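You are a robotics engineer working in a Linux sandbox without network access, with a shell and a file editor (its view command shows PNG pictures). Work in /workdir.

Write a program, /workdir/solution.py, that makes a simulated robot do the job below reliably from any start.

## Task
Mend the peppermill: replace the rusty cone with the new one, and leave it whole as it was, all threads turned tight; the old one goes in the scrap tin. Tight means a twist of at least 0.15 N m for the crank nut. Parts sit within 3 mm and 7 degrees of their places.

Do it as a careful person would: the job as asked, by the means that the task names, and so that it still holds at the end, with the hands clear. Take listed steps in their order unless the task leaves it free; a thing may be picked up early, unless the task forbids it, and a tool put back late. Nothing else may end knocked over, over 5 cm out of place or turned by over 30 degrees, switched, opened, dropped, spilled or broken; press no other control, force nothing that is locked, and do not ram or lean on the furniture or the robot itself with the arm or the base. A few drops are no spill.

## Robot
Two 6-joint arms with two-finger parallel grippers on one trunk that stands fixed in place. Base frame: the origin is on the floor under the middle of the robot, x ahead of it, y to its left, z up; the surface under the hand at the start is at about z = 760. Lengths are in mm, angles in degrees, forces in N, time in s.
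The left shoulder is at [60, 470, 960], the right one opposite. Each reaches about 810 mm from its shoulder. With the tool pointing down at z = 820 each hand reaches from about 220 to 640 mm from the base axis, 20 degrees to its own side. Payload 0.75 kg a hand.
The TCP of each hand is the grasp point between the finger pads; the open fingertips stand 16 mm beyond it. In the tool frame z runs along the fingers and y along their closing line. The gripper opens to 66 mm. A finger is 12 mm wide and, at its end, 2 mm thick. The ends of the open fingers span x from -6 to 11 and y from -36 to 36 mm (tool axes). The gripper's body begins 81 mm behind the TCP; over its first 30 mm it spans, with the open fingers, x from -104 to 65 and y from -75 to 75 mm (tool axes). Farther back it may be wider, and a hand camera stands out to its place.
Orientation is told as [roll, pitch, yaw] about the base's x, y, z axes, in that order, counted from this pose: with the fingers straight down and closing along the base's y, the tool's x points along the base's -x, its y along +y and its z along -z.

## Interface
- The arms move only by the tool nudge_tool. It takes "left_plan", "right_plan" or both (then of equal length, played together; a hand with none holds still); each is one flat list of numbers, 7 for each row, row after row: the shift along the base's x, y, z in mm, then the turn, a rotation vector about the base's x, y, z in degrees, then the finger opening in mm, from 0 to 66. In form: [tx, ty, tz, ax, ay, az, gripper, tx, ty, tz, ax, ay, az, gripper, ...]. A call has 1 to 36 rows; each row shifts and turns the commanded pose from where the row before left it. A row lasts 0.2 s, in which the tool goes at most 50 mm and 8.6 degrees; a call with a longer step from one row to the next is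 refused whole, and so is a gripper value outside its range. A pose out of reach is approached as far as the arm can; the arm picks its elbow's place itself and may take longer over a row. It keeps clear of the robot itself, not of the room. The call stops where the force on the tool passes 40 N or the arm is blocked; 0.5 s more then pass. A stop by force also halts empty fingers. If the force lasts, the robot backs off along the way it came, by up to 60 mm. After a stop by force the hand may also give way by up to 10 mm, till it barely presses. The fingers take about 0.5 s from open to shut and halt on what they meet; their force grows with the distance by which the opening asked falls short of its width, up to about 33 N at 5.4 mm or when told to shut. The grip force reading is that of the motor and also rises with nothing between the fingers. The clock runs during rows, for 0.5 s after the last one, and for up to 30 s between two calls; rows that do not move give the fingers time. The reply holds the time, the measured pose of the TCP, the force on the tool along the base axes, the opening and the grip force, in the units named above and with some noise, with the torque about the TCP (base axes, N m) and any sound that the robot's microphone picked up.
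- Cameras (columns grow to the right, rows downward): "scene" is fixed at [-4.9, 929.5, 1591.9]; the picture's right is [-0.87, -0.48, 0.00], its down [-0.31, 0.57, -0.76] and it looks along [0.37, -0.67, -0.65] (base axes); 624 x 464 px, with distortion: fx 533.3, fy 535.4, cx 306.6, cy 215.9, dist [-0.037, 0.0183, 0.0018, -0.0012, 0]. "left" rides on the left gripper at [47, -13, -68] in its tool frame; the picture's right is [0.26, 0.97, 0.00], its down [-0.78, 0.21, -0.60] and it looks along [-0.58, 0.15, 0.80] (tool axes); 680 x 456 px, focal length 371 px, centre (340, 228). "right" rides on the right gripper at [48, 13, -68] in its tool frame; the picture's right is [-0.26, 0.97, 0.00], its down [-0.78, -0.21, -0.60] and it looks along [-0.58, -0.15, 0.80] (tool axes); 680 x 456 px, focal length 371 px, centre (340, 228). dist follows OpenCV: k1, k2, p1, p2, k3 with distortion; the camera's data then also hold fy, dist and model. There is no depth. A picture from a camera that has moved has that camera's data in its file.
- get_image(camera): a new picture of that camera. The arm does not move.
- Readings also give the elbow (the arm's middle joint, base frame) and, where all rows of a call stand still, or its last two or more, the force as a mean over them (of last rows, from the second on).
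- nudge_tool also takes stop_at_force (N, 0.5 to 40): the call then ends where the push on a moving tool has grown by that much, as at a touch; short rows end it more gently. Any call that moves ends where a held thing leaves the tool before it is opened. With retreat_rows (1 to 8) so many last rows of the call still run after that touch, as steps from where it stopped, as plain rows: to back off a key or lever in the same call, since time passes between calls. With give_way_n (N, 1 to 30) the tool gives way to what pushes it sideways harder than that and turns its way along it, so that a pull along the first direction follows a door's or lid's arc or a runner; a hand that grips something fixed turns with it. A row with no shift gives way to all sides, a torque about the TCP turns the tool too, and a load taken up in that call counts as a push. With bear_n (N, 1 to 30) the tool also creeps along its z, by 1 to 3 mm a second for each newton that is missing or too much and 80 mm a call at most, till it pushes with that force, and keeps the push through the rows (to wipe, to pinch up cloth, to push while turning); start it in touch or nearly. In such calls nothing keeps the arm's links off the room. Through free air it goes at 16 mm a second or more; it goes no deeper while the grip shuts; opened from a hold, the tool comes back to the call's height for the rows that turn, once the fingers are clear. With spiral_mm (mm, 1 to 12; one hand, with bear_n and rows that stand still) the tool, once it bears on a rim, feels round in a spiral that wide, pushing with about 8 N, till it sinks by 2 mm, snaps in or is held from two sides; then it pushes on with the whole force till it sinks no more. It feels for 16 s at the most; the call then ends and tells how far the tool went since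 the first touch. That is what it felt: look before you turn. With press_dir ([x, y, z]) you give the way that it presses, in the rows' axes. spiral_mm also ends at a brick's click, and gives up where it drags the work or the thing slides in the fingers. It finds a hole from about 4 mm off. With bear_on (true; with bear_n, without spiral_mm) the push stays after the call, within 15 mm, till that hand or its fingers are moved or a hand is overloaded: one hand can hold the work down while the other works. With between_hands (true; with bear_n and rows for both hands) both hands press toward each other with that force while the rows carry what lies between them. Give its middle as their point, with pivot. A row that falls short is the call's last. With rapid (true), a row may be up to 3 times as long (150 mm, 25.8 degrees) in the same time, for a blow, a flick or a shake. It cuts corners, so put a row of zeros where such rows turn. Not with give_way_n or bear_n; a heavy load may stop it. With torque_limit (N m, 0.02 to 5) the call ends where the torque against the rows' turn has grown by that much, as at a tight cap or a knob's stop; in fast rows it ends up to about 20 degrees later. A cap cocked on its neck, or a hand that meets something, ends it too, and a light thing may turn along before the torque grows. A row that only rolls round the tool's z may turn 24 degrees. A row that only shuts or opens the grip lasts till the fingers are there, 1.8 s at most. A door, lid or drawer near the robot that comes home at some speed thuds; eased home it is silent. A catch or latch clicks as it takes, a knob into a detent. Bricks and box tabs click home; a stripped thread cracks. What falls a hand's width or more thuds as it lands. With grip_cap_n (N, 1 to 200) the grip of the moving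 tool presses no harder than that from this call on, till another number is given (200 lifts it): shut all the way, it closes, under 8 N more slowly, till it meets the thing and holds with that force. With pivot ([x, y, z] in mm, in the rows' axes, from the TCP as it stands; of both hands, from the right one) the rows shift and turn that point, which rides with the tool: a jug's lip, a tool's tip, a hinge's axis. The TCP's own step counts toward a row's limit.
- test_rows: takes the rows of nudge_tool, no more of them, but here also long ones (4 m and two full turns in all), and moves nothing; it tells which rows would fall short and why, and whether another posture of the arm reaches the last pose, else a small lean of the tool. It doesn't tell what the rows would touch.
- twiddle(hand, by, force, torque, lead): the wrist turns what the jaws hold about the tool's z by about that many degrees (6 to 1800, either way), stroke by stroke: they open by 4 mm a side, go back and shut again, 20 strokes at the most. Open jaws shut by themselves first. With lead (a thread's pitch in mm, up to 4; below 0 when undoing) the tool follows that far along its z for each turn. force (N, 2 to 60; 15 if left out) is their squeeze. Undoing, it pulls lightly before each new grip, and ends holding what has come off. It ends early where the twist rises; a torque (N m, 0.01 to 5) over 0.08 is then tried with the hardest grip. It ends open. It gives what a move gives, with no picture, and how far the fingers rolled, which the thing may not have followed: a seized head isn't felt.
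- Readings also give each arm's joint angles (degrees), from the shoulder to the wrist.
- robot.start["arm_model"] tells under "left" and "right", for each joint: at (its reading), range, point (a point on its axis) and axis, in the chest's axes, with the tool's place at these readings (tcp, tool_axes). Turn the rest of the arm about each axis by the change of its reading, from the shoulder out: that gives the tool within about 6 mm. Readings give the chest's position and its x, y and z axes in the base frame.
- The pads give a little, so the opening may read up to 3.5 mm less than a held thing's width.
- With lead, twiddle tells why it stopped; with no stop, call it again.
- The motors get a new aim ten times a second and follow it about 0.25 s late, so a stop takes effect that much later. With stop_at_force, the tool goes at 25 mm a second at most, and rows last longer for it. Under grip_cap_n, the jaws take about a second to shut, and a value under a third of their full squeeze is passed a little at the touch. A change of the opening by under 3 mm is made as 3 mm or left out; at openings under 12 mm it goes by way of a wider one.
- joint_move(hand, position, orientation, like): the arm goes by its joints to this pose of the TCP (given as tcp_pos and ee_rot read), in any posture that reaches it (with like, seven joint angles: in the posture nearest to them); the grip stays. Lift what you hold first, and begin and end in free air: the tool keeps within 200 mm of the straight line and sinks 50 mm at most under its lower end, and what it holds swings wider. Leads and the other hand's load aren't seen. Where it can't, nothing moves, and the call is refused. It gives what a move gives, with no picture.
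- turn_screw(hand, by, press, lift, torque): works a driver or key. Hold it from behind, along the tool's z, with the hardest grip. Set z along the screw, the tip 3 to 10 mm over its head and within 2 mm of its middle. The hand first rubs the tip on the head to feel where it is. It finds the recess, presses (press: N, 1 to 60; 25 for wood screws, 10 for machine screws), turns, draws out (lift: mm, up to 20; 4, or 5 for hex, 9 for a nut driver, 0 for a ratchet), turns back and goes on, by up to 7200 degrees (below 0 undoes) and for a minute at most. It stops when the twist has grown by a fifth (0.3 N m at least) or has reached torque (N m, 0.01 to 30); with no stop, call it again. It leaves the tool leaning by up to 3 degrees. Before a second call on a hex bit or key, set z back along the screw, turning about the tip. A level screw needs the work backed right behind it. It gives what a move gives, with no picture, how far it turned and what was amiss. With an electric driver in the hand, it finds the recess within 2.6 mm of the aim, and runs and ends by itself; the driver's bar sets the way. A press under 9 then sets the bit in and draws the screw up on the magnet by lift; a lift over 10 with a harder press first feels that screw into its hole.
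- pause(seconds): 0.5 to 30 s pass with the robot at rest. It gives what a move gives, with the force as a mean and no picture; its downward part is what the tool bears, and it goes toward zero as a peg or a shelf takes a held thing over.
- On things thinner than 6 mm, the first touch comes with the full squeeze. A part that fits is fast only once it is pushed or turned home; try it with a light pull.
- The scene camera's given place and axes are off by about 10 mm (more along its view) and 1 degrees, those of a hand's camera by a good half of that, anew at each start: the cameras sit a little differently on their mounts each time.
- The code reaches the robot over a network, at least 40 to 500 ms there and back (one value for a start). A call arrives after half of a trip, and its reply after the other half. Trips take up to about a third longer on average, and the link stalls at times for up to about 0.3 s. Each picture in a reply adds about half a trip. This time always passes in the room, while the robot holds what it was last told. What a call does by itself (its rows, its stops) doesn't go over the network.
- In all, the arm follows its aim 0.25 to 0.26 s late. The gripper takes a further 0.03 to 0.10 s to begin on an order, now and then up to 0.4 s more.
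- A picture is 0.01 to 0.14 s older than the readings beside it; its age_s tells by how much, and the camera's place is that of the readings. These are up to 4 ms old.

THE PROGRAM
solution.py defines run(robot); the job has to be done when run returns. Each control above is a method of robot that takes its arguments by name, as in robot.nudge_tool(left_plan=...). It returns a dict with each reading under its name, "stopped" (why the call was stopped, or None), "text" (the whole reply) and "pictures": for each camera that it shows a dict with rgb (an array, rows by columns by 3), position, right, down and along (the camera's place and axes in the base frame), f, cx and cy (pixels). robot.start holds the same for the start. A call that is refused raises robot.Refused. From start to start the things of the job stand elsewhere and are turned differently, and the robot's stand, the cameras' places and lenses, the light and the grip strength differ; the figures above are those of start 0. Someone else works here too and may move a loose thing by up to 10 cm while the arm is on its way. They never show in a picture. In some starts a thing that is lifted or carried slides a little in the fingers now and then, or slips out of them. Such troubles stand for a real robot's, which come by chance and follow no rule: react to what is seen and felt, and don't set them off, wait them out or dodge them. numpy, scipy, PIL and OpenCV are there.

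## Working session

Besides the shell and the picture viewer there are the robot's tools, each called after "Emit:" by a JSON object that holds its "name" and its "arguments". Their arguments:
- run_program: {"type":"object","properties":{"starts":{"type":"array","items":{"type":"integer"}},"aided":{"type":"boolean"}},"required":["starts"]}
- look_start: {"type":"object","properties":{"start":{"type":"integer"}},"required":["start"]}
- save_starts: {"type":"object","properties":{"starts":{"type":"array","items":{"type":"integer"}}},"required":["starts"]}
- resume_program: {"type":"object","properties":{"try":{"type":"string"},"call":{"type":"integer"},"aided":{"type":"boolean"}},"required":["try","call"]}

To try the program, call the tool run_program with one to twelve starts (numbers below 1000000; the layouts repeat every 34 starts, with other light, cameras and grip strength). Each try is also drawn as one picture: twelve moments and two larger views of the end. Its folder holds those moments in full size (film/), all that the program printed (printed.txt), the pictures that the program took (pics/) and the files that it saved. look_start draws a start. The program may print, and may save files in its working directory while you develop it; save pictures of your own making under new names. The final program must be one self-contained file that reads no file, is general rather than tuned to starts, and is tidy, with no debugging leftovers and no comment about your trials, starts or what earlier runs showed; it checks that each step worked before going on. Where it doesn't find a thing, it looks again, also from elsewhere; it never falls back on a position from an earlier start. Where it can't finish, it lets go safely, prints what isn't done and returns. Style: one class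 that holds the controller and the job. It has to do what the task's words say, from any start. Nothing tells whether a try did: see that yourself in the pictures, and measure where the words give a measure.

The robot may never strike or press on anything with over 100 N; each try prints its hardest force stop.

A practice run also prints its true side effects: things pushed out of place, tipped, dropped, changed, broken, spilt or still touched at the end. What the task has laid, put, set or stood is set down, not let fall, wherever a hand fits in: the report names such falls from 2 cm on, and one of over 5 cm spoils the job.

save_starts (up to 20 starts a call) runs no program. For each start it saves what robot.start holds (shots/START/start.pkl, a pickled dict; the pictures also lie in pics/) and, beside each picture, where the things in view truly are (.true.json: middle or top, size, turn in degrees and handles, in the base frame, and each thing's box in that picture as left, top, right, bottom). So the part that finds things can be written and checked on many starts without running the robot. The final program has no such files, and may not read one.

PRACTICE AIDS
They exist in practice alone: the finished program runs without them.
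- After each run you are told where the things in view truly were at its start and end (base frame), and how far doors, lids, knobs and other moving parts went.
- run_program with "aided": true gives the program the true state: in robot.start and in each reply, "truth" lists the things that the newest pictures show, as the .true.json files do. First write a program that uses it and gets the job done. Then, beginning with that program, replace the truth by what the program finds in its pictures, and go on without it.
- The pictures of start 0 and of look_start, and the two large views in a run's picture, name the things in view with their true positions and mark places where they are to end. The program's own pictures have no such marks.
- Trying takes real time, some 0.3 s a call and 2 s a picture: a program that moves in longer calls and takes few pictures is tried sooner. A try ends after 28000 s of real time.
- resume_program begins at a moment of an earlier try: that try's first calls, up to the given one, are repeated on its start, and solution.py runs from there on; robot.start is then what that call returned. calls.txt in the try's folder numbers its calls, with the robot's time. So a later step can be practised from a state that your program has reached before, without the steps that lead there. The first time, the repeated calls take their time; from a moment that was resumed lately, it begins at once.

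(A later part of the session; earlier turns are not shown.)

```bash
cd /workdir && cat src/d_job.py
```

```text
SURVEY = {LEFT: [pointing((330, y, 1060), 0, -20) for y in (560, 360, 170, 30)],
          RIGHT: [pointing((340, y, 1060), 0, -20) for y in (-310, -180, -50)]}
ASIDE = {LEFT: pointing((320, 380, 1060), 0), RIGHT: pointing((320, -330, 1060), 0)}
STACK = ["new cone", "hopper", "lid", "crank", "nut"]
SURE = 0.36
LOOSE = (10, 10, 6, 12, 12, 12)
STROKE = 270
IDLE = 0.16
TIGHT = 0.24
FIRM = 0.31
WRIST_TILT = 42
SHAFT_LEAN = 27
PATIENCE = 20
SIDES = [(-30, 0), (30, 14), *product((0, -60, 60, -90, 90, -125, 125), (0, -18, 14))]
FEELERS = [np.zeros(3)] * 2 + [size * heading(yaw + 45 * size) for size in (1, 2) for yaw in (0, 180, 90, 270)]


class Trouble(Exception):
    """A step did not work out; another attempt may."""


class Mender:
    def __init__(self, robot):
        self.robot = robot
        self.reply = robot.start
        self.arms = {hand: self.read_arm(hand) for hand in (LEFT, RIGHT)}
        self.trunk = placed(TRUNK, pose(self.reply["chest position"]))
        self.table = 760.0
        self.mill = self.home = self.board = self.tin = None
        self.fitted = dict.fromkeys(["old cone", "hopper", "lid", "crank", "nut"], 0.0)
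        self.places, self.misses = {}, []
        self.ready = self.scrapped = self.tight = False
        self.setbacks = 0
        self.handled = self.in_the_way = None
        self.busy = RIGHT
        self.room = np.zeros(CELLS.shape[:2])
        self.walls = np.zeros(CELLS.shape[:2])
        self.open = self.clutter = np.zeros(CELLS.shape[:2], bool)

    # The arms

    def read_arm(self, hand):
        model, chest = self.reply["arm_model"][hand], np.array(self.reply["chest position"])
        axes = np.array(model["axis"])[JOINTS]
        arm = SimpleNamespace(axes=axes / norm(axes, axis=1, keepdims=True),
                              points=np.array(model["point"])[JOINTS] + chest, rest=np.array(model["at"])[JOINTS],
                              limits=np.array(model["range"])[JOINTS].T,
                              tool=pose(chest + model["tcp"], rigid(model["tool_axes"])), offsets=np.zeros(6),
                              base=np.eye(4), doubt=4, bias=np.zeros(6), gap=OPEN, mount=MOUNT[hand],
                              nod=np.eye(4), command=self.read_tool(hand), held=None, grip=None, width=0)
        arm.joints = solve_joints(arm, self.read_tool(hand), arm.rest)
        return arm

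    def read_tool(self, hand):
        return told_pose(self.reply[hand + "_tcp_pos"], self.reply[hand + "_ee_rot"])

    def take_reply(self, reply):
        self.reply = reply
        for hand, arm in self.arms.items():
            arm.joints = solve_joints(arm, self.read_tool(hand), np.array(reply[hand + "_joint angles"])[JOINTS])

    def tool(self, hand, joints=None):
        """Where the hand truly is at these joint readings, by the calibration."""
        arm = self.arms[hand]
        return arm.base @ kinematics(arm, (arm.joints if joints is None else joints) + arm.offsets)[0]

    def joints_for(self, hand, target, near=None):
        arm = self.arms[hand]
        if near is None:
            radial = self.radial(hand, target[:3, 3])
            near = np.array([-radial, 15, 80, 0, 80, wrapped(bearing(target[:, 1]) - 90 - radial)])
        joints = solve_joints(arm, inv(arm.base) @ target, near + arm.offsets) - arm.offsets
        return np.append(joints[:5], wrapped(joints[5]))

    def radial(self, hand, point):
        return bearing(np.asarray(point)[:2] - self.arms[hand].points[1, :2])

    def outreach(self, hand, target):
        """The line from the shoulder to the wrist."""
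        arm = self.arms[hand]
        return carry(target, (0, 0, -WRIST)) - carry(arm.base, arm.points[1])

    def drawn_in(self, hand, target):
        """The pose, brought toward the shoulder as far as the arm's length asks."""
        line = self.outreach(hand, target)
        excess = norm(line[:2]) - np.sqrt(max(STRETCH ** 2 - line[2] ** 2, 0))
        return pose(-heading(bearing(line)) * max(excess, 0)) @ target

    def reaches(self, hand, target):
        """Whether the arm takes this pose with ease: off its joints' ends and off a straight elbow or wrist."""
        if norm(self.outreach(hand, target)) > STRETCH + 0.1:
            return False
        joints, (low, high) = self.joints_for(hand, target), self.arms[hand].limits
        return bool(norm(difference(self.tool(hand, joints), target)) < 0.1 and abs(joints[3]) < 80
                    and joints[4] > 20 and (joints > low + 10).all() and (joints < high - 10).all())

    def anchor(self, hand):
        """Commands the present pose outright, so that the command is known exactly."""
        arm = self.arms[hand]
        here = self.holding_command(hand)
        position = here[:3, 3].round(1).tolist()
        orientation = Rotation.from_matrix(here[:3, :3] @ DOWN).as_euler("xyz", degrees=True).round(1).tolist()
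        try:
            self.take_reply(self.robot.joint_move(hand=hand, position=position, orientation=orientation))
            arm.command = told_pose(position, orientation)
        except self.robot.Refused:
            arm.command = self.read_tool(hand)

    def send(self, hand, commands, pace=8, **options):
        """Sends commanded poses as rows, each turning by pace degrees at the most, rounded as the robot rounds."""
        arm, rows = self.arms[hand], []
        for command in commands:
            step = difference(command, arm.command)
            for left in range(int(max(norm(step[:3]) / 48, norm(step[3:]) / pace)) + 1, 0, -1):
                row = difference(command, arm.command) / left
                row = np.append(row[:3].round(1), row[3:].round(2))
                rows.append(row.tolist() + [float(arm.gap)])
                arm.command = advanced(arm.command, row)
        for first in range(0, len(rows), 36):
            self.take_reply(self.robot.nudge_tool(**{hand + "_plan": sum(rows[first:first + 36], [])}, **options))
            if self.reply["stopped"] or "out of reach" in self.reply["text"]:
                reason = self.reply["stopped"] or "a pose was out of reach"
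                self.anchor(hand)
                raise Trouble(reason)

    def slack(self, hand, joints):
        """How far the command of each joint has to lead it to bear the arm's weight, and to overcome friction."""
        arm = self.arms[hand]
        tool, jacobian = kinematics(arm, joints)
        sag = SOFTNESS * (jacobian[2] - np.cross(np.radians(jacobian[3:].T), tool[:3, 2] * HAND_MIDDLE)[:, 2])
        return sag + arm.bias, PLAY + GEAR_LOSS * np.abs(sag)

    def holding_command(self, hand):
        arm = self.arms[hand]
        return kinematics(arm, arm.joints + self.slack(hand, arm.joints)[0])[0]

    def follow(self, hand, path, touching=False):
        """Leads the joints along a path, each commanded past its friction on the side that it moves to."""
        arm = self.arms[hand]
        side, last, commands = np.zeros(6), arm.joints.copy(), []
        for index, joints in enumerate(path):
            way = path[min(index + 1, len(path) - 1)] - last
            moving = np.abs(way) > LEAST_STEP
            side[moving], last[moving] = np.sign(way)[moving], joints[moving]
            sag, play = self.slack(hand, joints)
            commands.append(kinematics(arm, joints + sag + side * play)[0])
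        self.send(hand, commands + commands[-1:] * 2)
        if not touching:
            excess = solve_joints(arm, arm.command, arm.joints) - arm.joints - sag
            arm.bias = arm.bias + excess - np.clip(excess, -play - STICTION, play + STICTION)

    def relax(self, hand):
        """Lets the command ask for no more than staying here."""
        self.send(hand, [self.holding_command(hand)])

    def line(self, hand, joints, target, stride):
        """Joint angles on the straight line to a pose; the last joint turns the way that its ends allow."""
        end, unrolled = self.joints_for(hand, target), np.array([1, 1, 1, 1, 1, 0])
        start, near = self.tool(hand, joints * unrolled), joints * unrolled
        step = difference(self.tool(hand, end * unrolled), start)
        turning = norm(step[3:]) + abs(end[5] - joints[5])
        count = int(max(norm(step[:3]) / stride, turning / 7.5)) + 1
        path = []
        for share in np.arange(1, count + 1) / count:
            near = self.joints_for(hand, advanced(start, step * share), near)
            path.append(near + (1 - unrolled) * (joints + (end - joints) * share))
        return path

    def move(self, hand, target, stride=8, touching=False):
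        target = self.drawn_in(hand, target) if norm(self.outreach(hand, target)) > STRETCH + 8 else target
        self.follow(hand, self.line(hand, self.arms[hand].joints, target, stride), touching)

    def settle(self, hand, target, within=0.7, height=2.0):
        """Corrects the hand's pose. The wrist makes the steps that are too small for the big joints; where it would
        stick, it goes too far and comes back."""
        arm = self.arms[hand]
        weights = np.array([1, 1, within / height, 0.5, 0.5, 0.5])
        for attempt in range(8):
            error = difference(target, self.tool(hand))
            self.note("settle", hand, attempt, error)
            if norm(error[:2]) < within * (1 + attempt / 12) and abs(error[2]) < height and norm(error[3:]) < 1.3:
                break
            jacobian = kinematics(arm, arm.joints)[1]
            step = np.linalg.solve(jacobian, error)
            free = (np.abs(step) > LEAST_STEP) | (np.arange(6) > 2)
            step[:] = 0
            step[free] = np.linalg.lstsq(jacobian[:, free] * weights[:, None], error * weights, rcond=None)[0]
            step[np.abs(step) < LEAST_STEP] = 0
            goal = arm.joints + step * min(1, 4 / max(np.abs(step).max(), 4))
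            kick = np.sign(step) * KICK * (np.abs(step) < KICK)
            self.follow(hand, [goal + kick, goal + kick, goal + kick, goal] if kick.any() else [goal])

    def lower(self, hand, target, heights):
        """Goes down through these heights over a pose; gives the one at which something holds it up, or None."""
        for height in heights:
            for lead in (0, 2.5, 5):
                self.move(hand, raised(target, height - lead), stride=6, touching=True)
                reached = self.tool(hand)[2, 3] - target[2, 3]
                if reached < height + 2.5:
                    break
                if lead == 5 or self.reply[hand + "_ft_force"][2] > (9 if lead else 12):
                    return reached
        return None

    def roll(self, hand, angle, rise=0.0):
        """Turns the hand about its own axis, clockwise as seen from the wrist."""
        start, count = self.arms[hand].command, int(abs(angle) / 20) + 1
        self.send(hand, [shifted(start, np.array([0, 0, -rise, 0, 0, angle]) * (k + 1) / count)
                         for k in range(count)], pace=24)

    def set_gap(self, hand, gap):
        arm = self.arms[hand]
        arm.gap = gap
        self.send(hand, [arm.command] * 2)

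    def holds(self, hand):
        arm = self.arms[hand]
        return arm.gap == 0 and abs(self.reply[hand + "_finger_gap"] + 1 - arm.width) < 3.5 + arm.width / 20

    def pinch(self, hand, width):
        """Shuts the fingers; tells whether they hold something of this width."""
        self.relax(hand)
        self.set_gap(hand, 0)
        self.arms[hand].width = width
        return self.holds(hand)

    def release(self, hand):
        self.relax(hand)
        self.set_gap(hand, opening(max(self.arms[hand].width, self.reply[hand + "_finger_gap"])))
        self.arms[hand].held = None

    # Keeping clear of things

    def obstacles(self, spare=()):
        solids = self.trunk + [body for name, place in self.places.items() if name not in spare
                               for body in placed(PARTS[name].shape, place)]
        mill = [body for name, shape in ENVELOPES.items() for body in shape
                if name not in self.places and name != self.arms[LEFT].held]
        for name, shape, place in (("board", BOARD, self.board), ("tin", TIN, self.tin), ("mill", mill, self.mill)):
            solids += placed(shape, place) if place is not None and name not in spare else []
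        return solids

    def headroom(self, points, solids):
        """How far each point is from the table, from what rises behind it, and from these solids."""
        height, wall = points[:, 2] - self.table, charted(self.walls, points)
        room = np.where(wall > 0, (height - wall) / 2, height)
        return np.minimum(room, distances(points, solids))

    def fits(self, hand, target, gap, solids, rise=40, care=1.0):
        """Whether the hand can come down to this pose from above, with that share of the usual room."""
        points, need = hand_skin(gap)
        poses = (target, raised(target, rise))
        return (all((self.headroom(carry(place, points), solids) >= care * need).all() for place in poses)
                and all(self.reaches(hand, place) for place in poses)
                and self.headroom(self.forearm(hand, target), solids).min() > 32)

    def forearm(self, hand, target):
        """Points on the forearm's axis."""
        axis = kinematics(self.arms[hand], self.joints_for(hand, target))[1][3:, 3]
        return carry(target, (0, 0, -WRIST)) + np.arange(0, 250, 20)[:, None] * axis

    def clears(self, hand, place, solids, margin):
        """Whether the hand, and what it holds, has this much room to spare at a pose."""
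        arm = self.arms[hand]
        points, need = hand_skin(max(arm.gap, self.reply[hand + "_finger_gap"]))
        if arm.held:
            load = carry(arm.grip, PARTS[arm.held].corners[::3])
            points, need = np.vstack([points, load]), np.append(need, np.zeros(len(load)))
        return (self.headroom(carry(place, points), solids) > need + margin).all()

    def travel(self, hand, target):
        """Goes up, across and down to a pose, at the lowest level at which the hand and its load pass over all.

        The other hand first makes way."""
        if self.busy != hand:
            self.travel(self.busy, ASIDE[self.busy])
        self.busy = hand
        arm, solids = self.arms[hand], self.obstacles()
        start, target = self.tool(hand), self.drawn_in(hand, target)
        lowest = max(start[2, 3], target[2, 3])
        for level in np.arange(lowest, max(self.table + 350, lowest + 1), 15):
            up, over = (self.drawn_in(hand, raised(place, level - place[2, 3])) for place in (start, target))
            rise = self.line(hand, arm.joints, up, 30)
            across = self.line(hand, rise[-1], over, 35)
            if all(self.clears(hand, self.tool(hand, joints), solids, 18) for joints in across[:-1]):
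                break
        arm.bias = arm.bias / 2
        self.follow(hand, rise + across + self.line(hand, across[-1], target, 20))

    # Seeing

    def look(self, hand):
        view = prepare(self.robot.get_image(camera=hand)["pictures"][hand], np.eye(4))
        view.hand, view.joints, view.gap = hand, self.arms[hand].joints, self.reply[hand + "_finger_gap"]
        return self.aimed(view)

    def aimed(self, view, without=()):
        """The view as the present calibration places it, with the fingers and these solids left out."""
        arm, tool = self.arms[view.hand], self.tool(view.hand, view.joints)
        view = SimpleNamespace(**{**vars(view), "camera": tool @ arm.nod @ arm.mount})
        covered = silhouette(view, placed(finger_hulls(view.gap), tool @ arm.nod) + [*without], margin=4)
        view.free = (~covered).astype(np.uint8)
        return view

    def vantage(self, hand, point, height, swing, lean):
        """A pose this high over the table, or higher where need be, that shows the point between the fingers."""
        yaw = self.radial(hand, point) + swing
        for lean in range(lean, max(lean, 30) + 1, 4):
            back = (height + 70 - (point[2] - self.table)) * np.tan(np.radians(24 + lean)) - 47 - 1.1 * lean
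            target = pointing((*(point - heading(yaw) * back)[:2], self.table + height), yaw, lean)
            if norm(self.outreach(hand, target)) < STRETCH + 15:
                break
        solids, target = self.obstacles(), self.drawn_in(hand, target)
        while not self.clears(hand, target, solids, 15) or (
                charted(self.clutter, target[:3, 3]) and target[2, 3] < self.table + 225):
            target = self.drawn_in(hand, raised(target, 15))
        return target

    def look_from(self, hand, target):
        self.travel(hand, target)
        return self.look(hand)

    def watch(self, hand, point, height, swing=0, lean=0):
        return self.look_from(hand, self.vantage(hand, point, height, swing, lean))

    def in_sight(self, hand, target, points, solids):
        """The share of the points that the hand's camera would see from this pose, among these solids."""
        camera = target @ self.arms[hand].mount
        local = carry(inv(camera), points)
        framed = (np.abs(local[:, :2]) < FIELD * local[:, 2:]).all(1)
        return np.mean(framed & ~hidden(points, camera[:3, 3], solids + placed(finger_hulls(OPEN), target)))

    def sweep(self, hand, attempt=0):
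        """Pictures of this hand's side of the table."""
        shift = pose(np.array([40, 50, 0]) * (0, -1, 1)[attempt % 3])
        return [self.look_from(hand, shift @ target) for target in SURVEY[hand]]

    def calibrate_camera(self, views):
        """Finds where a hand's camera sits from the open fingers, which alone stay put from picture to picture."""
        mount = MOUNT[views[0].hand]
        picture = {**views[0].picture, "rgb": np.mean([view.picture["rgb"] for view in views], axis=0)}
        edges = [wires(points) for points in both_fingers(FINGER_EDGES, OPEN)]
        view = prepare(picture, mount)
        guesses = [pose(mount[:3, 2] * depth) for depth in range(-24, 25, 2)]
        score, tool = max((refine([view], edges, np.eye(4), (8, 8, 10, 0.5, 0.5, 0.5), start=start)
                           for _, _, start in slide(view, edge_maps(view), edges, guesses, 70)[:5]), key=SCORE)
        if score < 0.55:
            raise Trouble("the fingers were not found in the picture")
        self.arms[views[0].hand].mount = inv(tool) @ mount
        return score

    def reconcile(self, hand, sightings):
        """Finds the joints' offsets and the camera's nod that explain these sightings of the mill; gives the misfits.

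        The left arm's sightings say where the mill is; the right arm's are brought into line with that."""
        arm = self.arms[hand]
        weights = np.array([1, 1, 1, 3, 3, 3]) / 0.5
        spread = np.array([0.01, 0.4, 0.4, 3, 3, 3, 0.3, 0.3, 0.3, 100, 100, 100, 100])

        def stand(x):
            return upright(self.mill[:3, 3] + x[9:12], bearing(self.mill[:, 0]) + x[12])

        def errors(x):
            eye = inv(pose(rotation=turn(x[6:9])) @ arm.mount)
            return np.concatenate([difference(stand(x) @ inv(seen) @ eye, kinematics(arm, joints + x[:6])[0]) * weights
                                   for _, joints, seen in sightings] + [x / spread])

        fit = least_squares(errors, np.zeros(13), loss="soft_l1")
        arm.offsets, arm.nod = fit.x[:6], pose(rotation=turn(fit.x[6:9]))
        if hand == LEFT:
            self.mill = stand(fit.x)
            self.table = self.mill[2, 3]
        else:
            arm.base = self.mill @ inv(stand(fit.x))
        return norm(fit.fun[:-13].reshape(-1, 6), axis=1) / 2

    def calibrate_arm(self, hand):
        """Calibrates an arm by pictures of the mill from several sides, and gives these pictures."""
        shape, views, fits = self.mill_shape(without=["crank"]), [], {}

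        def sight(index, turns=(0,), depths=(-12, 0, 12)):
            view = self.aimed(views[index])
            guesses = [self.mill @ upright((0, 0, z), yaw) for yaw in turns for z in depths]
            score, place = locate(view, shape, guesses, 80, (15, 15, 10, 4, 4, 5), 2 + len(turns) // 3)[0]
            if score > max(SURE, fits.get(index, [0])[0]):
                fits[index] = score, view.joints, inv(view.camera) @ place
                self.mill = place if hand == LEFT else self.mill
                self.reconcile(hand, list(fits.values()))

        for height, swing, lean in ((300, 0, 0), (245, -50, 0), (245, 45, 0), (215, 0, 22), (235, 0, -8)):
            views.append(self.watch(hand, carry(self.mill, (0, 0, 95)), height, swing, lean))
            sight(len(views) - 1, range(-45, 45, 10) if hand == LEFT and not fits else (0,))
        for index in range(len(views)):
            sight(index, depths=(0,))
        if len(fits) < 4 or np.median(self.reconcile(hand, list(fits.values()))) > 3:
            raise Trouble("the pictures of the mill do not agree")
        self.arms[hand].doubt = 1
        return views

    def face_crank(self, views):
        """Turns the mill's frame by the quarter turns that bring its x along the crank."""
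        views, turns = [self.aimed(view) for view in views], [upright((0, 0, 0), yaw) for yaw in (0, 90, 180, 270)]
        scores = [max(refine(views, CRANK, self.part_on_mill("crank") @ quarter @ droop, (1, 1, 1, 1, 3, 4))[0]
                      for droop in DROOPS) for quarter in turns]
        self.mill = self.mill @ turns[np.argmax(scores)]

    def part_on_mill(self, name):
        return raised(self.mill, PARTS[name].seat + self.fitted.get(name, 0))

    def mill_shape(self, without=()):
        return BASE + [body for name, height in self.fitted.items() if name not in without
                       for body in placed(PARTS[name].shape, pose((0, 0, PARTS[name].seat + height)))]

    def known(self, spare=None):
        """The trunk, the mill and the loose parts, where they are thought to be."""
        loose = [body for name, place in self.places.items() if name != spare
                 for body in placed(PARTS[name].shape, place)]
        return self.trunk + placed(self.mill_shape(), self.mill) + loose

    def holders(self):
        """The board and the tin, as far as they have been found."""
        return [body for shape, place in ((BOARD, self.board), (TIN, self.tin)) if place is not None
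                for body in placed(shape, place)]

    def cells(self, height):
        return np.dstack([CELLS, np.full(CELLS.shape[:2], self.table + height)])

    def tally(self, views, test, height=0):
        """For each cell, whether the point this high over it is seen, and in what share of the views it passes."""
        points, (seen, passed) = self.cells(height), np.zeros((2, *CELLS.shape[:2]))
        for view in views:
            pixels, eye = project(view, points), view.camera[:3, 3]
            shown = sample(view.free, pixels) * (norm(points - eye, axis=2) < 2 * (eye[2] - self.table))
            seen += shown
            passed += shown * sample(test(view).astype(np.uint8), pixels)
        return seen > 0, passed / np.maximum(seen, 1)

    def spot(self, views, shape, height, chroma, yaws, without=()):
        """The best fit, with its score, of a large thing of warm colour that stands amid the bare table."""
        views = [self.aimed(view, without) for view in views]
        colour = ndimage.uniform_filter(self.tally(views, lambda view: warm(view, chroma), height)[1], 90 // CELL)
        bare = ndimage.binary_closing(np.pad(self.tally(views, bare_table)[1] > 0.4, 60), np.ones((50, 1)))
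        likely = colour * ndimage.uniform_filter(bare[60:-60, 60:-60] * 1.0, 140 // CELL) ** 2
        peaks = (likely == ndimage.maximum_filter(likely, 90 // CELL)) & (likely > 0.15)
        fits = [(0.0, None)]
        for point in self.cells(0)[peaks & (likely > 0.5 * likely.max())][:6]:
            middle, guesses = point + (0, 0, height), [upright(point, yaw) for yaw in yaws]
            shown = [covering(view, view.free > 0, middle[None], 150)[0] for view in views]
            for view in (views[k] for k in np.argsort(shown)[-2:] if shown[k] > 0.4):
                doubt = self.arms[view.hand].doubt
                fits += locate(view, shape, guesses, 45, (30, 30, 2 * doubt, doubt, doubt, 10), 2)
        return max(fits, key=SCORE)

    def spot_mill(self, views):
        score, mill = self.spot(views, self.mill_shape(without=["crank"]), 78, 28, range(0, 90, 10))
        if score < 0.2:
            raise Trouble("the mill was not found")
        self.mill = upright((*mill[:2, 3], self.table), bearing(mill[:, 0]))

    def spot_tin(self, views):
        score, tin = self.spot(views, TIN, 10, 28, range(0, 180, 15), self.known())
        self.tin = upright((*tin[:2, 3], self.table), bearing(tin[:, 0])) if score > SURE else None

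    def spot_board(self, views):
        tin = [] if self.tin is None else placed(TIN, self.tin)
        score, board = self.spot(views, BOARD, 10, 8, range(0, 90, 15), self.known() + tin)
        self.board = upright((*board[:2, 3], self.table), bearing(board[:, 0])) if score > SURE else None

    def chart(self, views):
        """Charts the table: the room round each cell, and how high the large things at its back may rise."""
        seen, bare = self.tally([self.aimed(view, self.known()) for view in views], bare_table)
        pieces = ndimage.label(bare >= 0.5)[0]
        free = pieces == np.bincount(pieces[pieces > 0]).argmax()
        self.open, self.room = ndimage.binary_fill_holes(free), ndimage.distance_transform_edt(free) * CELL
        foreign = ~free & (distances(self.cells(5).reshape(-1, 3), self.obstacles()) > 22).reshape(free.shape)
        pieces = ndimage.label(ndimage.binary_opening(np.pad(foreign, 8, constant_values=True), iterations=3))[0]
        outside = (pieces == pieces[4, 4])[8:-8, 8:-8]
        behind = outside & seen & (np.cumsum(free, axis=0) > 15)
        self.walls = np.minimum(2 * CELL * ndimage.distance_transform_edt(~free) * behind, 270)
        self.clutter = ndimage.binary_dilation(ndimage.binary_opening(behind, iterations=4), iterations=80 // CELL)

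    def survey(self):
        """Calibrates both arms, charts the table and finds the things on it."""
        views = []
        for hand in (LEFT, RIGHT):
            self.anchor(hand)
        for hand in (LEFT, RIGHT):
            for attempt in range(3):
                try:
                    swept = self.sweep(hand, attempt)
                    self.calibrate_camera(swept)
                    if hand == LEFT:
                        self.spot_mill(swept)
                    views += swept + self.calibrate_arm(hand)
                    break
                except Trouble:
                    if attempt == 2:
                        raise
            self.face_crank(views)
            self.chart(views)
        self.spot_tin(views)
        self.spot_board(views)
        self.chart(views)
        self.home, self.ready = self.mill[:3, 3], True
```

```bash
cd /workdir && sed -n 1,345p src/e_job.py
```

```text
    # Finding the parts

    def ground(self, point):
        """The point under this one on which a thing would rest."""
        point = np.array([*point[:2], self.table])
        for place, shape, height in ((self.board, BOARD, 10), (self.tin, TIN, 4)):
            if place is not None and distances(carry(inv(place), [point + (0, 0, 5)]), shape)[0] < 0:
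                return point + (0, 0, height)
        return point

    def postures(self, name, point):
        """The ways in which a part may rest at a point."""
        return [resting(name, self.ground(point), turn([0, 0, yaw]) @ turn([tilt, 0, 0])) for tilt in PARTS[name].tilts
                for yaw in (range(0, 360, 15) if tilt % 180 or name == "crank" else (0,))]

    def judge(self, views, name):
        """A function that fits a part near a pose. A fit counts less if it sinks into the ground or floats over it,
        and where the ground shows inside its outline; but the new cone mirrors the table."""
        part, board = PARTS[name], [] if self.board is None else placed(BOARD[:1], self.board)
        grounds = np.array([plain(view, silhouette(view, board)) | bare_table(view) & (name != "new cone")
                            for view in views])

        def fit(start, spread=LOOSE):
            score, place = refine(views, part.shape, start, spread)
            inside = np.array([silhouette(view, part.shape, place) & (view.free > 0) for view in views])
            afloat = max(abs(self.headroom(carry(place, part.corners), self.trunk + board).min() - 4) - 8, 0)
            return score * (inside & ~grounds).sum() / (inside.sum() + 1) / (1 + (afloat / 5) ** 2), place

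        return fit

    def blobs(self, view):
        """Narrows a view down to the open table, and gives the points at which something lies on it."""
        bare, pixels = bare_table(view), np.dstack(np.indices(view.free.shape)[::-1])
        ground = on_level(view, pixels, self.table)
        near = norm(ground[..., :2] - self.arms[view.hand].points[1, :2], axis=2) < WRIST + STRETCH
        view.free &= charted(self.open, ground) & near & ~silhouette(view, self.holders(), margin=5)
        patches, count = ndimage.label(ndimage.binary_opening(~bare & (view.free > 0), iterations=2))
        found = sorted((pixels[patches == label] for label in range(1, count + 1)), key=len, reverse=True)
        return [on_level(view, patch.mean(0), self.table + 15) for patch in found[:5] if len(patch) > 60]

    def candidates(self, views, name):
        """The poses at which a part seems to lie in these views, the likeliest first."""
        shape, known, fits = PARTS[name].shape, self.known(spare=name), []
        for view in (self.aimed(view, known) for view in views):
            for point in self.blobs(view):
                fits += locate(view, shape, self.postures(name, point), 45, LOOSE, 2)
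        views = [self.aimed(view, known) for view in views]
        for holder in (place for place in (self.board, self.tin) if place is not None):
            points = carry(holder, list(product((-25, 25), (-25, 25), (10,))))
            shown = [covering(view, view.free > 0, points, 50).mean() for view in views]
            for view in (views[k] for k in np.argsort(shown)[-2:] if shown[k] > 0.5):
                fits += locate(view, shape, [guess for point in points for guess in self.postures(name, point)],
                               45, LOOSE, 5)
        fit, places = self.judge(views, name), []
        for score, place in sorted((fit(place) for _, place in fits), key=SCORE, reverse=True):
            if score > 0.05 and all(norm(middle(name, place) - middle(name, other)) > 35 for other in places):
                places.append(place)
        return places[:3]

    def close_views(self, hand, name, guess):
        """Two close pictures of a part, from the sides where the least of it is hidden; what hides it is left out."""
        point, points = middle(name, guess), carry(guess, PARTS[name].corners[::3])
        others, views = self.known(spare=name), []
        targets = [self.vantage(hand, point, 125, swing, lean) for swing, lean in SIDES]
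        targets = [target for target in targets if self.reaches(hand, target)] or targets[:2]
        merits = np.array([min(self.in_sight(hand, target, points, others), 0.9) - 0.005 * rank
                           - target[2, 3] / 700 for rank, target in enumerate(targets)])
        eyes = np.array([carry(target, self.arms[hand].mount[:3, 3]) for target in targets])
        for _ in range(2):
            best = merits.argmax()
            views.append(self.aimed(self.look_from(hand, targets[best]),
                                    [body for body in others if hidden(points, eyes[best], [body]).any()]))
            merits -= np.maximum(1 - norm(eyes - eyes[best], axis=1) / 70, 0)
        return views

    def examine(self, hand, name, guess):
        """Looks closely at where a part is thought to be; gives the best fit with its score."""
        part, views = PARTS[name], self.close_views(hand, name, guess)
        fit = self.judge(views, name)
        fits = [fit(guess, (3, 3, 2, 2, 2, 6))]
        if fits[0][0] < part.sure + 0.14 or slant(guess) > 8:
            guesses = [guess] + self.postures(name, middle(name, guess))
            fits += [fit(place) for view in views for _, place in locate(view, part.shape, guesses, 55, LOOSE, 5)]
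        score, place = max(fits, key=SCORE)
        self.note("examine", name, score, place)
        return score, upright(place[:3, 3], bearing(place[:, 0])) if slant(place) < 8 else place

    def guesses(self, hand, name):
        """Where a part may be: where it last was, then round there or round the board, then anywhere on the table."""
        if name in self.places:
            yield self.places[name]
        near = self.places.pop(name, self.board if name == "new cone" else None)
        if near is not None:
            yield from self.candidates([self.watch(hand, near[:3, 3], 235, swing) for swing in (-60, 0, 55)], name)
        views = self.sweep(hand, self.setbacks)
        if hand == LEFT:
            self.spot_board(views)
        yield from self.candidates(views, name)

    def find(self, hand, name):
        """Examines guess after guess till a fit is beyond doubt, and takes the best.

        A fit counts less where the hand came for the part in vain."""
        self.set_gap(hand, OPEN)
        fits, sure = [], PARTS[name].sure
        for guess in self.guesses(hand, name):
            score, place = self.examine(hand, name, guess)
            if score > sure:
                fits.append((score * 0.85 ** sum(norm(place[:3, 3] - point) < 15 for point in self.misses), place))
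                if fits[-1][0] > 1.25 * sure:
                    break
        if not fits:
            raise Trouble(f"the {name} was not found")
        self.places[name] = max(fits, key=SCORE)[1]

    def seek(self, name):
        """Looks for a part with the nearer hand, then with the other."""
        hand = RIGHT if name in self.places and self.places[name][1, 3] < 0 else LEFT
        try:
            self.find(hand, name)
        except Trouble:
            self.find(OTHER[hand], name)

    def find_tin(self):
        self.set_gap(RIGHT, OPEN)
        for attempt in range(3):
            if self.tin is not None:
                views = [self.watch(RIGHT, self.tin[:3, 3], 170, swing) for swing in (-25, 25)]
                score, tin = refine(views, TIN, self.tin, (6, 6, 2, 1, 1, 5))
                self.note("tin", "", score, tin)
                if score > SURE:
                    self.tin = tin
                    return
            self.spot_tin(self.sweep(RIGHT, attempt))
        raise Trouble("the tin was not found")

    def track_mill(self, view):
        """Follows the mill from where it was last seen."""
        arm, loose = self.arms[view.hand], [name for name in ("crank", "nut") if name in self.fitted]
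        covers = [body for name in loose for body in placed(PARTS[name].shape, self.part_on_mill(name))]
        covers += placed(PARTS[arm.held].shape, self.tool(view.hand) @ arm.grip) if arm.held else []
        view, shape = self.aimed(view, covers), self.mill_shape(without=loose)
        if arm.held == "hopper" and (self.tool(view.hand) @ arm.grip - self.mill)[2, 3] > PIN_TOP - 30:
            view.free |= np.all([silhouette(view, [rim], self.tool(view.hand) @ arm.grip) for rim in BORE], axis=0)
        score, place = refine([view], shape, self.mill, (3, 3, 1.5, 0.4, 0.4, 2), shown=0.1 if arm.held else 0.3)
        if score < SURE:
            score, place = locate(view, shape, [self.mill @ upright((0, 0, 0), yaw) for yaw in (-15, 0, 15)], 70,
                                  (10, 10, 2, 0.4, 0.4, 8))[0]
        self.note("mill", "", score, place)
        if score < SURE - 0.06:
            raise Trouble("the mill is not where it was")
        self.mill = upright(carry(place, (0, 0, 165)) - (0, 0, 165), bearing(place[:, 0]))

    def find_mill(self):
        for attempt in range(3):
            try:
                return self.track_mill(self.watch(LEFT, carry(self.mill, (0, 0, 95)), 260))
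            except Trouble:
                yaw = bearing(self.mill[:, 0])
                self.spot_mill(self.sweep(LEFT, attempt))
                self.mill = upright(self.mill[:3, 3], yaw + wrapped(bearing(self.mill[:, 0]) - yaw, 90))
                self.home = self.mill[:3, 3]
        raise Trouble("the mill was not found")

    def sight_on_shaft(self, view, name, heights):
        """How far over its seat a part is on the shaft, trying these heights; None if it isn't seen there."""
        spread = (0.5, 0.5, 2, 2, 4, 5) if name == "crank" else (0.4, 0.4, 2, 1.5, 1.5, 1)
        seat = raised(self.mill, PARTS[name].seat)
        score, place = max((refine([view], PARTS[name].shape, raised(seat, height) @ droop, spread, (6, 3, 3))
                            for height in heights for droop in DROOPS[:3 if name == "crank" else 1]), key=SCORE)
        self.note("shaft", name, score, place)
        return place[2, 3] - seat[2, 3] if score > PARTS[name].sure else None

    def measure_grip(self, view):
        """Finds how the held part lies in the fingers; tells whether it was seen there."""
        arm, tool = self.arms[view.hand], self.tool(view.hand)
        shape, guess = PARTS[arm.held].shape, tool @ arm.grip
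        score, place = refine([view], shape, guess, (1.5, 1.5, 2, 4, 4, 3))
        if score < PARTS[arm.held].sure + 0.14:
            pivots = [tool @ pose((0, 0, PINCH), turn([0, tilt, 0])) @ pose((0, 0, -PINCH)) @ arm.grip
                      for tilt in range(-30, 31, 10)]
            score, place = max([(score, place)] + locate(view, shape, pivots, 30, (4, 4, 4, 8, 8, 8)), key=SCORE)
        self.note("grip", arm.held, score, place)
        if score > PARTS[arm.held].sure:
            arm.grip = inv(tool) @ place
        return score > PARTS[arm.held].sure

    # Handling the parts

    def seating(self, name, grip):
        """The hand's pose that puts a part on its seat, facing outward if the part is round; None if there is none."""
        part = PARTS[name]
        outward = self.radial(LEFT, self.mill[:3, 3]) + 90 - bearing((self.mill @ inv(grip))[:, 1])
        for yaw in (0,) if name == "crank" else outward + np.array(sorted(range(-180, 180, 15), key=abs)):
            target = self.mill @ upright((0, 0, part.seat), yaw) @ inv(grip)
            if all(self.reaches(LEFT, raised(target, height)) for height in (PIN_TOP + 10 - part.seat, 0)):
                return target
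        return None

    def suits_mill(self, name, grasp):
        """Whether a part can be put on the shaft with this grasp."""
        return (slant(grasp) > 180 - SHAFT_LEAN and girth(name, grasp) == PARTS[name].holds[0][2]
                and self.seating(name, inv(grasp)) is not None)

    def grasps(self, hand, name, place, holds):
        """The poses of the hand, in the part's frame, that pinch it at these holds, the easiest first."""
        standing, radial = slant(place) < 8, self.radial(hand, place[:3, 3])
        yaws = np.arange(0, 360, 15) + radial - bearing(place[:, 0]) * standing
        leans = (0, 4, 8, 12, 16, 22, 30, 38, 46) if standing else (0, 15, 30, 45, 60, 70, *range(90, 181, 15))

        def effort(grasp):
            target, lean = place @ grasp, 180 - slant(grasp)
            return (lean + 180 - slant(target) + abs(wrapped(bearing(target[:, 1]) - 90 - radial)) / 8
                    + 60 * abs(target[2, 1]) + (200 + lean) * (lean > PARTS[name].topple + WRIST_TILT + 3))

        grasps = [grasping(hold, yaw, lean * side) for hold in holds for lean in leans for side in (1, -1)
                  for yaw in ((0, 180) if name == "crank" and not hold[0] else yaws)]
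        return sorted((grasp for grasp in grasps if slant(place @ grasp) > 120), key=effort)

    def choose_grasp(self, hand, name, place, anyhow=False):
        """The easiest pose for the hand in the part's frame, or None; unless any will do, one that suits the mill."""
        on_shaft, holds = name in self.fitted, PARTS[name].holds
        rise = PIN_TOP + 10 - (place[2, 3] - self.mill[2, 3]) if on_shaft else 35
        fitting = not (anyhow or on_shaft or name == "old cone" or slant(place) > 8)
        grasps = self.grasps(hand, name, place, holds if anyhow or slant(place) > 60 else holds[:1])
        grasps = [grasp for grasp in grasps if not on_shaft or slant(grasp) > 180 - SHAFT_LEAN]
        for spare, care in [([], 1)] + [(["board", "tin"], 1), (["board", "tin"], 0.15)] * anyhow:
            solids = self.obstacles([name] + ["mill"] * on_shaft + spare)
            for grasp in grasps:
                if (self.fits(hand, place @ grasp, opening(girth(name, grasp)), solids, rise, care)
                        and (not fitting or self.suits_mill(name, grasp))):
                    return grasp
        return None

    def spots(self, hand, name, tilt, room):
        """The poses on the bare table at which the hand can leave what it holds, so tilted and with this much room,
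        the handiest first. What is meant for the other hand goes between the arms."""
        arm, part = self.arms[hand], PARTS[name]
        grasp, solids, neighbours = inv(arm.grip), self.obstacles(), self.obstacles(spare=["board", "tin"])
        points = self.cells(0)[::4, ::4][self.room[::4, ::4] > 28]
        points = points[distances(points + (0, 0, 10), neighbours) > room + 12]
        own, taker = (norm(points[:, :2] - self.arms[each].points[1, :2], axis=1) for each in (hand, part.hand))
        effort = norm((points - self.tool(hand)[:3, 3])[:, :2], axis=1) - 2 * np.minimum(charted(self.room, points), 70)
        effort += 0.6 * own + 3 * np.maximum(own - 520, 0) if hand == part.hand else 10 * np.maximum(own, taker)
        axis = np.cross(grasp[:3, 2], (0, 0, -1))
        tilted = turn(axis / (norm(axis) + 1e-9) * tilt)
        for point in points[np.argsort(effort)][:300]:
            for swing in (0, 45, -45, 90, -90, 135, -135, 180):
                yaw = self.radial(hand, point) + swing - (bearing(grasp[:, 1]) - 90)
                place = resting(name, point, turn([0, 0, yaw]) @ tilted)
                corners = carry(place, part.corners[::3])
                if (charted(self.room, corners).min() > 14 and distances(corners, solids).min() > 10
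                        and distances(corners, neighbours).min() > room
                        and self.fits(hand, raised(place @ grasp, 4), opening(arm.width), solids)):
                    yield place
                    if tilt <= part.topple:
                        break

    def choose_spot(self, hand, name):
        """Where to leave the held part: upright if the grip allows it, else so that the next grip is a better one."""
        part, lean, fallback = PARTS[name], 180 - slant(self.arms[hand].grip), None
        tilts = [np.clip(lean - WRIST_TILT, 0, part.topple)] if lean < part.topple + WRIST_TILT + 7 else []
        tilts += [tilt for tilt in part.tilts if tilt > part.topple and abs(tilt - lean) < WRIST_TILT + 13] + [lean]
        for tilt, room in product(tilts, (55, 35)):
            for place in islice(self.spots(hand, name, tilt, room), 24):
                if tilt <= part.topple and hand == part.hand:
                    return place
                again = self.choose_grasp(part.hand, name, place)
                if again is not None and (hand != part.hand
                                          or 180 - slant(again) < max(part.topple + WRIST_TILT + 3, lean - 25)):
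                    return place
                fallback = place if fallback is None else fallback
        if fallback is None:
            raise Trouble(f"there is no room for the {name}")
        return fallback

    def pick(self, hand, name):
        """Takes a part from the table or off the shaft."""
        arm, part, on_shaft = self.arms[hand], PARTS[name], name in self.fitted
        self.handled = name
        if not on_shaft:
            self.find(hand, name)
        place = self.part_on_mill(name) if on_shaft else self.places[name]
        grasp = self.choose_grasp(hand, name, place)
        grasp = self.choose_grasp(hand, name, place, anyhow=True) if grasp is None else grasp
        if grasp is None:
            gaps = {other: norm((at - place)[:2, 3]) for other, at in self.places.items() if other != name}
            self.in_the_way = min((other for other in gaps if gaps[other] < 140), key=gaps.get, default=None)
            raise Trouble(f"the hand cannot get at the {name}")
        self.set_gap(hand, opening(girth(name, grasp)))
        self.travel(hand, raised(place @ grasp, 35))
        view = self.look(hand)
        if on_shaft:
            self.track_mill(view)
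            place = self.part_on_mill(name)
        else:
            score, place = refine([view], part.shape, place, (2, 2, 0.7, 0.5, 0.5, 2))
            self.note("hover", name, score, place)
            if score < part.sure:
                self.misses.append(place[:3, 3])
                raise Trouble(f"the {name} is not where it was")
        target = place @ grasp
        self.move(hand, raised(target, 20))
        self.settle(hand, raised(target, 20), 1.5, 4)
        if self.lower(hand, target, (8, 0)) is not None:
            raise Trouble(f"the fingers met something on their way to the {name}")
        self.settle(hand, target, 0.9, 1.6)
        if not self.pinch(hand, girth(name, grasp)):
            raise Trouble(f"the fingers missed the {name}")
        self.note("closed", name, 0, target)
        arm.held, arm.grip = name, inv(self.tool(hand)) @ place
        self.places.pop(name, None)
        if on_shaft:
            self.draw_off(name, target)
        else:
            self.move(hand, raised(target, 18))
        self.check_hold(hand)
        self.measure_grip(self.look(hand))

    def draw_off(self, name, target):
        """Lifts the held part off the shaft, having seen that the mill stays behind."""
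        height, level = self.fitted.pop(name), self.mill[2, 3]
        self.move(LEFT, raised(target, 7), stride=4, touching=True)
        mill, view = self.mill, self.look(LEFT)
        self.track_mill(view)
        if self.mill[2, 3] > level + 3:
            self.move(LEFT, target, stride=3, touching=True)
            self.release(LEFT)
            self.mill, self.fitted[name] = mill, min(height, THREAD - 2)
            raise Trouble(f"the {name} is still fast on the shaft")
        self.move(LEFT, raised(target, PIN_TOP + 10 - PARTS[name].seat - height))

    def check_hold(self, hand):
        if not self.holds(hand):
            raise Trouble(f"the {self.arms[hand].held} has slipped out of the fingers")

    def set_down(self, hand, place):
        """Stands the held part at a pose and takes the hand away; one that isn't seen in the hand is felt down."""
        arm = self.arms[hand]
        name = arm.held
        self.travel(hand, raised(place, 25) @ inv(arm.grip))
        self.check_hold(hand)
        target, seen = place @ inv(arm.grip), self.measure_grip(self.look(hand))
        if seen and slant(inv(place) @ target @ arm.grip) < 15:
```

```bash
cd /workdir && sed -n 346,680p src/e_job.py
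```

```text
            target = place @ inv(arm.grip)
        else:
            place = resting(name, self.ground(place[:3, 3]), (target @ arm.grip)[:3, :3])
            target = place @ inv(arm.grip)
        self.settle(hand, raised(target, 18), 2.5, 4)
        stuck = self.lower(hand, target, (5, -1) if seen else range(12, -13, -4))
        self.note("down", name, stuck or 0, target)
        if seen and stuck is not None and stuck > 7:
            self.room[norm(CELLS - place[:2, 3], axis=2) < 25] = 0
            raise Trouble(f"something is in the way of the {name}")
        self.release(hand)
        rights = slant(place) < PARTS[name].topple + 2
        self.places[name] = upright(self.ground(place[:3, 3]), bearing(place[:, 0])) if rights else place
        self.move(hand, raised(target, 30))

    def park(self, hand):
        self.set_down(hand, self.choose_spot(hand, self.arms[hand].held))

    def stand_aside(self, name, hand=LEFT):
        self.pick(hand, name)
        self.park(hand)

    def can_take(self, hand, name):
        return name in self.places and self.choose_grasp(hand, name, self.places[name], anyhow=True) is not None

    def bring(self, name):
        """Has the other hand bring a loose part over, if the hand that needs it cannot get at it."""
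        hand, self.handled = PARTS[name].hand, name
        if name not in self.fitted and not self.can_take(hand, name):
            self.seek(name)
            if not self.can_take(hand, name) and self.can_take(OTHER[hand], name):
                self.stand_aside(name, OTHER[hand])

    def slip_on(self, name):
        """Lets the held part down the shaft on to its seat; where it is held up, it is tried a little to the side."""
        arm, part = self.arms[LEFT], PARTS[name]
        rest, height = THREAD * (name == "nut"), PIN_TOP + 6 - part.seat
        target = self.seating(name, arm.grip)
        if target is None:
            raise Trouble(f"the {name} lies askew in the fingers")
        self.travel(LEFT, raised(target, height + 6))
        for offset in FEELERS:
            self.check_hold(LEFT)
            view = self.look(LEFT)
            seen = self.measure_grip(view)
            self.track_mill(view)
            target = self.seating(name, arm.grip)
            if target is None or not seen:
                raise Trouble(f"the {name} lies askew in the fingers")
            target = pose(offset) @ target
            self.settle(LEFT, raised(target, height), 0.5, 2.5)
            self.note("aimed", name, 0, raised(target, height))
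            stops = [step - part.seat - 5 for step in part.steps if rest + 5 < step - part.seat < height + 3]
            stuck = self.lower(LEFT, target, stops + [rest - 1.5])
            self.note("lowered", name, stuck or 0, target)
            if stuck is None or stuck < rest + 4.5:
                self.release(LEFT)
                self.fitted[name] = rest
                self.move(LEFT, raised(target, rest + 35))
                return
            height = stuck + 3
            self.move(LEFT, raised(target, height), touching=True)
        raise Trouble(f"the {name} does not go down the shaft")

    def inspect(self, name):
        """Looks whether a part is on the shaft, and how far over its seat."""
        self.fitted.pop(name, None)
        view = self.watch(LEFT, carry(self.mill, (0, 0, PARTS[name].seat + 10)), 240,
                          (0, 35, -35)[self.setbacks % 3], 10)
        heights = np.arange(0, PIN_TOP + 2 - PARTS[name].seat, 4)
        height = self.sight_on_shaft(view, name, heights)
        if height is not None:
            self.fitted[name] = height
        self.track_mill(view)
        if height is not None:
            height = self.sight_on_shaft(view, name, [height])
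            self.fitted[name] = height if height is None or height > 3.5 or name == "nut" else 0.0
        if self.fitted.get(name) is None:
            self.fitted.pop(name, None)
        return self.fitted.get(name)

    # The nut

    def over_nut(self, roll):
        """The hand's pose for turning the nut, as upright as the arm's reach allows, with the last joint at roll.

        It is a little toward the mill's first place, so that stroke after stroke does not walk the mill away."""
        drift = (self.mill[:3, 3] - self.home) * (1, 1, 0)
        place = pose(-drift * min(0.25, 2 / (norm(drift) + 1e-9))) @ self.part_on_mill("nut")
        yaw = self.radial(LEFT, place[:3, 3])
        for lean in range(12):
            target = pointing(carry(place, (0, 0, 12)), yaw, lean) @ pose((0, 0, -PINCH))
            if norm(self.outreach(LEFT, target)) < STRETCH + 4:
                break
        return shifted(target, np.array([0, 0, 0, 0, 0, roll - self.joints_for(LEFT, target)[5]]))

    def grip_nut(self, roll):
        """Takes the nut, clear of the crank, with the last joint at roll, having looked at how high it stands."""
        self.move(LEFT, self.over_nut(roll), stride=20)
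        view = self.look(LEFT)
        self.track_mill(view)
        height = self.sight_on_shaft(view, "nut", [self.fitted["nut"]])
        if height is None:
            raise Trouble("the nut is not seen on the shaft")
        self.fitted["nut"] = max(height, 0)
        for _ in range(3):
            self.settle(LEFT, self.over_nut(roll), 0.6, 1.6)
            gripped = self.pinch(LEFT, NUT_WIDTH)
            self.note("nut", "", height, self.over_nut(roll))
            if gripped and -3 < (self.tool(LEFT) - self.over_nut(roll))[2, 3] < 4:
                return
            self.release(LEFT)
        raise Trouble("the fingers missed the nut")

    def bear_down(self):
        """Presses the mill on to the table by its nut, so that it does not turn along.

        The shoulder and the elbow alone do that, for the wrist would also push sideways."""
        arm = self.arms[LEFT]
        sag = self.slack(LEFT, arm.joints)[0]
        self.send(LEFT, [kinematics(arm, arm.joints + sag - 1.5 * (sag - arm.bias) * (0, 1, 1, 0, 0, 0))[0]] * 2)

    def approach_nut(self):
        self.handled = "nut"
        self.set_gap(LEFT, opening(NUT_WIDTH))
        self.travel(LEFT, raised(self.over_nut(0), 30))
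        self.track_mill(self.look(LEFT))
        self.move(LEFT, raised(self.over_nut(0), 22))
        self.settle(LEFT, raised(self.over_nut(0), 22), 1.5, 4)
        if self.lower(LEFT, self.over_nut(0), (8, 0)) is not None:
            raise Trouble("the fingers met something on their way to the nut")

    def leave_nut(self):
        self.move(LEFT, self.over_nut(0), stride=20)
        self.move(LEFT, raised(self.over_nut(0), 30))

    def unscrew(self):
        """Breaks the nut loose by two short turns, and runs it up the thread till it is free."""
        self.approach_nut()
        for angle in (-25, -40) if self.fitted["nut"] < 1 else ():
            self.grip_nut(self.arms[LEFT].joints[5])
            self.bear_down()
            self.roll(LEFT, angle)
            self.note("moments", "", 0, [self.reply["left_moment"][2]])
            self.release(LEFT)
        turned = self.fitted["nut"] / PITCH * 360
        while turned < (THREAD / PITCH + 1.2) * 360:
            self.grip_nut(STROKE / 2)
            self.roll(LEFT, -STROKE, PITCH * STROKE / 360)
            self.release(LEFT)
            turned += STROKE
            self.fitted["nut"] = min(self.fitted["nut"] + PITCH * STROKE / 360, THREAD)
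        if self.fitted["nut"] < THREAD - 1.5:
            raise Trouble("the nut does not come up the thread")
        self.fitted["nut"] = THREAD
        self.leave_nut()
        self.face_crank([self.watch(LEFT, carry(self.mill, (0, 0, 165)), 270)])

    def twist(self, angle):
        """Turns the nut on by a step, and gives the moment against that."""
        self.roll(LEFT, angle, -PITCH * angle / 360)
        return self.reply["left_moment"][2]

    def screw(self):
        """Screws the nut down, in small steps toward the end, till it resists; then tightens it."""
        self.approach_nut()
        moments, start = [], self.fitted["nut"]
        for stroke in range(14):
            self.grip_nut(-STROKE / 2)
            if stroke == 5 and self.fitted["nut"] > max(start - 1.5, THREAD / 2):
                self.release(LEFT)
                self.leave_nut()
                self.put_on("nut")
                raise Trouble("the nut does not catch the thread")
            steps, seated = 6 if self.fitted["nut"] > 2.6 else 18, False
            for _ in range(steps):
                moments.append(self.twist(STROKE / steps))
                seated = moments[-1] > min(np.median(moments), IDLE) + 0.1
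                if seated:
                    break
            self.note("moments", "", 0, moments[-steps:])
            self.release(LEFT)
            if not seated:
                self.fitted["nut"] = max(self.fitted["nut"] - PITCH * STROKE / 360, 0)
            elif any(self.tighten(min(np.median(moments), IDLE)) > TIGHT for _ in range(2)):
                self.tight = self.fitted["nut"] < 2.5
                self.leave_nut()
                if self.tight:
                    return
                break
        raise Trouble("the nut does not come tight on its seat")

    def tighten(self, idle):
        """Takes the seated nut by its flats and turns it on; gives the twist that it bore."""
        self.grip_nut(wrapped(self.arms[LEFT].joints[5], FACET) - FACET)
        start = self.tool(LEFT)[:3, 3]
        self.bear_down()
        moments = [self.twist(4) - idle for _ in range(3)]
        while len(moments) < 12 and norm(self.tool(LEFT)[:3, 3] - start) < 3.5 and np.mean(moments[-3:]) < FIRM:
            moments.append(self.twist(4) - idle)
        self.note("moments", "", norm(self.tool(LEFT)[:3, 3] - start), moments)
        self.release(LEFT)
        return np.mean(sorted(moments)[-3:])

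    # The job

    def scrap(self):
        """The right hand stands the old cone in the tin."""
        name = "old cone"
        self.bring(name)
        if not self.in_tin(self.places[name]):
            self.find_tin()
            self.pick(RIGHT, name)
            self.set_down(RIGHT, self.spot_in_tin())
        self.find(RIGHT, name)
        self.find_tin()
        self.scrapped = self.in_tin(self.places[name])

    def in_tin(self, place):
        return self.tin is not None and (np.abs(carry(inv(self.tin), middle("old cone", place))) < (45, 35, 35)).all()

    def spot_in_tin(self):
        grasp, solids = inv(self.arms[RIGHT].grip), self.obstacles(spare=["tin"])
        radial = self.radial(RIGHT, self.tin[:3, 3])
        point = self.ground(self.tin[:3, 3])
        for tilt in (0, 8, 16, 30):
            for swing in (0, 45, -45, 90, -90, 180):
                rotation = turn(heading(radial - 90) * tilt) @ turn([0, 0, radial + swing + 90 - bearing(grasp[:, 1])])
                place = resting("old cone", point, rotation)
                if self.fits(RIGHT, place @ grasp, opening(self.arms[RIGHT].width), solids):
                    return place
        raise Trouble("the hand cannot reach into the tin")

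    def take_apart(self):
        top = max(self.fitted, key=["old cone", *STACK].index)
        if top == "nut" and self.fitted["nut"] < THREAD:
            self.unscrew()
        else:
            self.stand_aside(top)

    def seated(self, name):
        return self.fitted.get(name, np.inf) <= (THREAD + 3 if name == "nut" else 0)

    def put_on(self, name):
        """Fits a part; one that can't be taken in a way that suits the mill is first stood up in the open."""
        self.bring(name)
        self.pick(LEFT, name)
        if not self.suits_mill(name, inv(self.arms[LEFT].grip)):
            return self.park(LEFT)
        self.slip_on(name)
        if self.inspect(name) is None:
            self.places[name] = self.part_on_mill(name)
        if not self.seated(name):
            raise Trouble(f"the {name} is not on its seat")

    def next_step(self):
        """What has to be done next, or None."""
        if "old cone" in self.fitted:
            if "new cone" not in self.places:
                return lambda: self.find(LEFT, "new cone")
            if slant(self.places["new cone"]) > 8:
                return lambda: self.stand_aside("new cone")
            return self.take_apart
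        if not self.scrapped:
            return self.scrap
        for name in STACK:
            if not self.seated(name):
                return lambda: self.put_on(name)
        return None if self.tight else self.screw

    def empty_hand(self, hand):
        """Stands aside what the hand still holds and lifts it clear; notes where a part that slipped out was lost."""
        arm = self.arms[hand]
        if arm.held and not self.holds(hand):
            self.places[arm.held], arm.held = upright(self.ground(self.tool(hand)[:3, 3])), None
        if arm.held:
            self.park(hand)
        elif arm.gap == 0:
            self.release(hand)
        self.move(hand, raised(self.tool(hand), np.clip(self.table + 250 - self.tool(hand)[2, 3], 0, 60)))
        self.set_gap(hand, OPEN)

    def recover(self):
        """Empties the hand and looks at the mill again, where the part last handled may be; makes room if need be."""
        self.empty_hand(self.busy)
        self.find_mill()
        name, other, self.in_the_way = self.handled, self.in_the_way, None
        if name and norm((self.places.get(name, self.mill) - self.mill)[:2, 3]) < 40 and not (
                name == "new cone" and "old cone" in self.fitted):
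            if self.inspect(name) is not None:
                self.places.pop(name, None)
        if other and other != "old cone":
            self.stand_aside(other)

    def withdraw(self):
        """Lets go of everything and takes the hands away."""
        for _ in range(3):
            try:
                self.empty_hand(self.busy)
                return self.travel(self.busy, ASIDE[self.busy])
            except Trouble as trouble:
                print(f"While withdrawing: {trouble}.")

    def undone(self):
        missing = [f"the {name} is not in its place" for name in STACK if not self.seated(name)]
        return (["the old cone is not in the tin"] * (not self.scrapped) + missing
                + ["the nut is not tightened"] * (not self.tight))

    def mend(self):
        """Works step by step; after a setback it takes stock and goes on from there."""
        step = self.survey
        for _ in range(4 * PATIENCE):
            try:
                step()
                step = self.next_step()
            except Trouble as trouble:
                self.note("trouble", str(trouble), 0, None)
                print(f"Setback: {trouble}.")
                self.setbacks += 1
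                step = self.recover if self.ready else self.survey
            if step is None or self.setbacks > PATIENCE:
                break
        self.withdraw()
        print("Not done: " + "; ".join(self.undone()) + "." if self.undone() else "The peppermill is mended.")

    def note(self, *a):
        pass


def run(robot):
    Mender(robot).mend()
```

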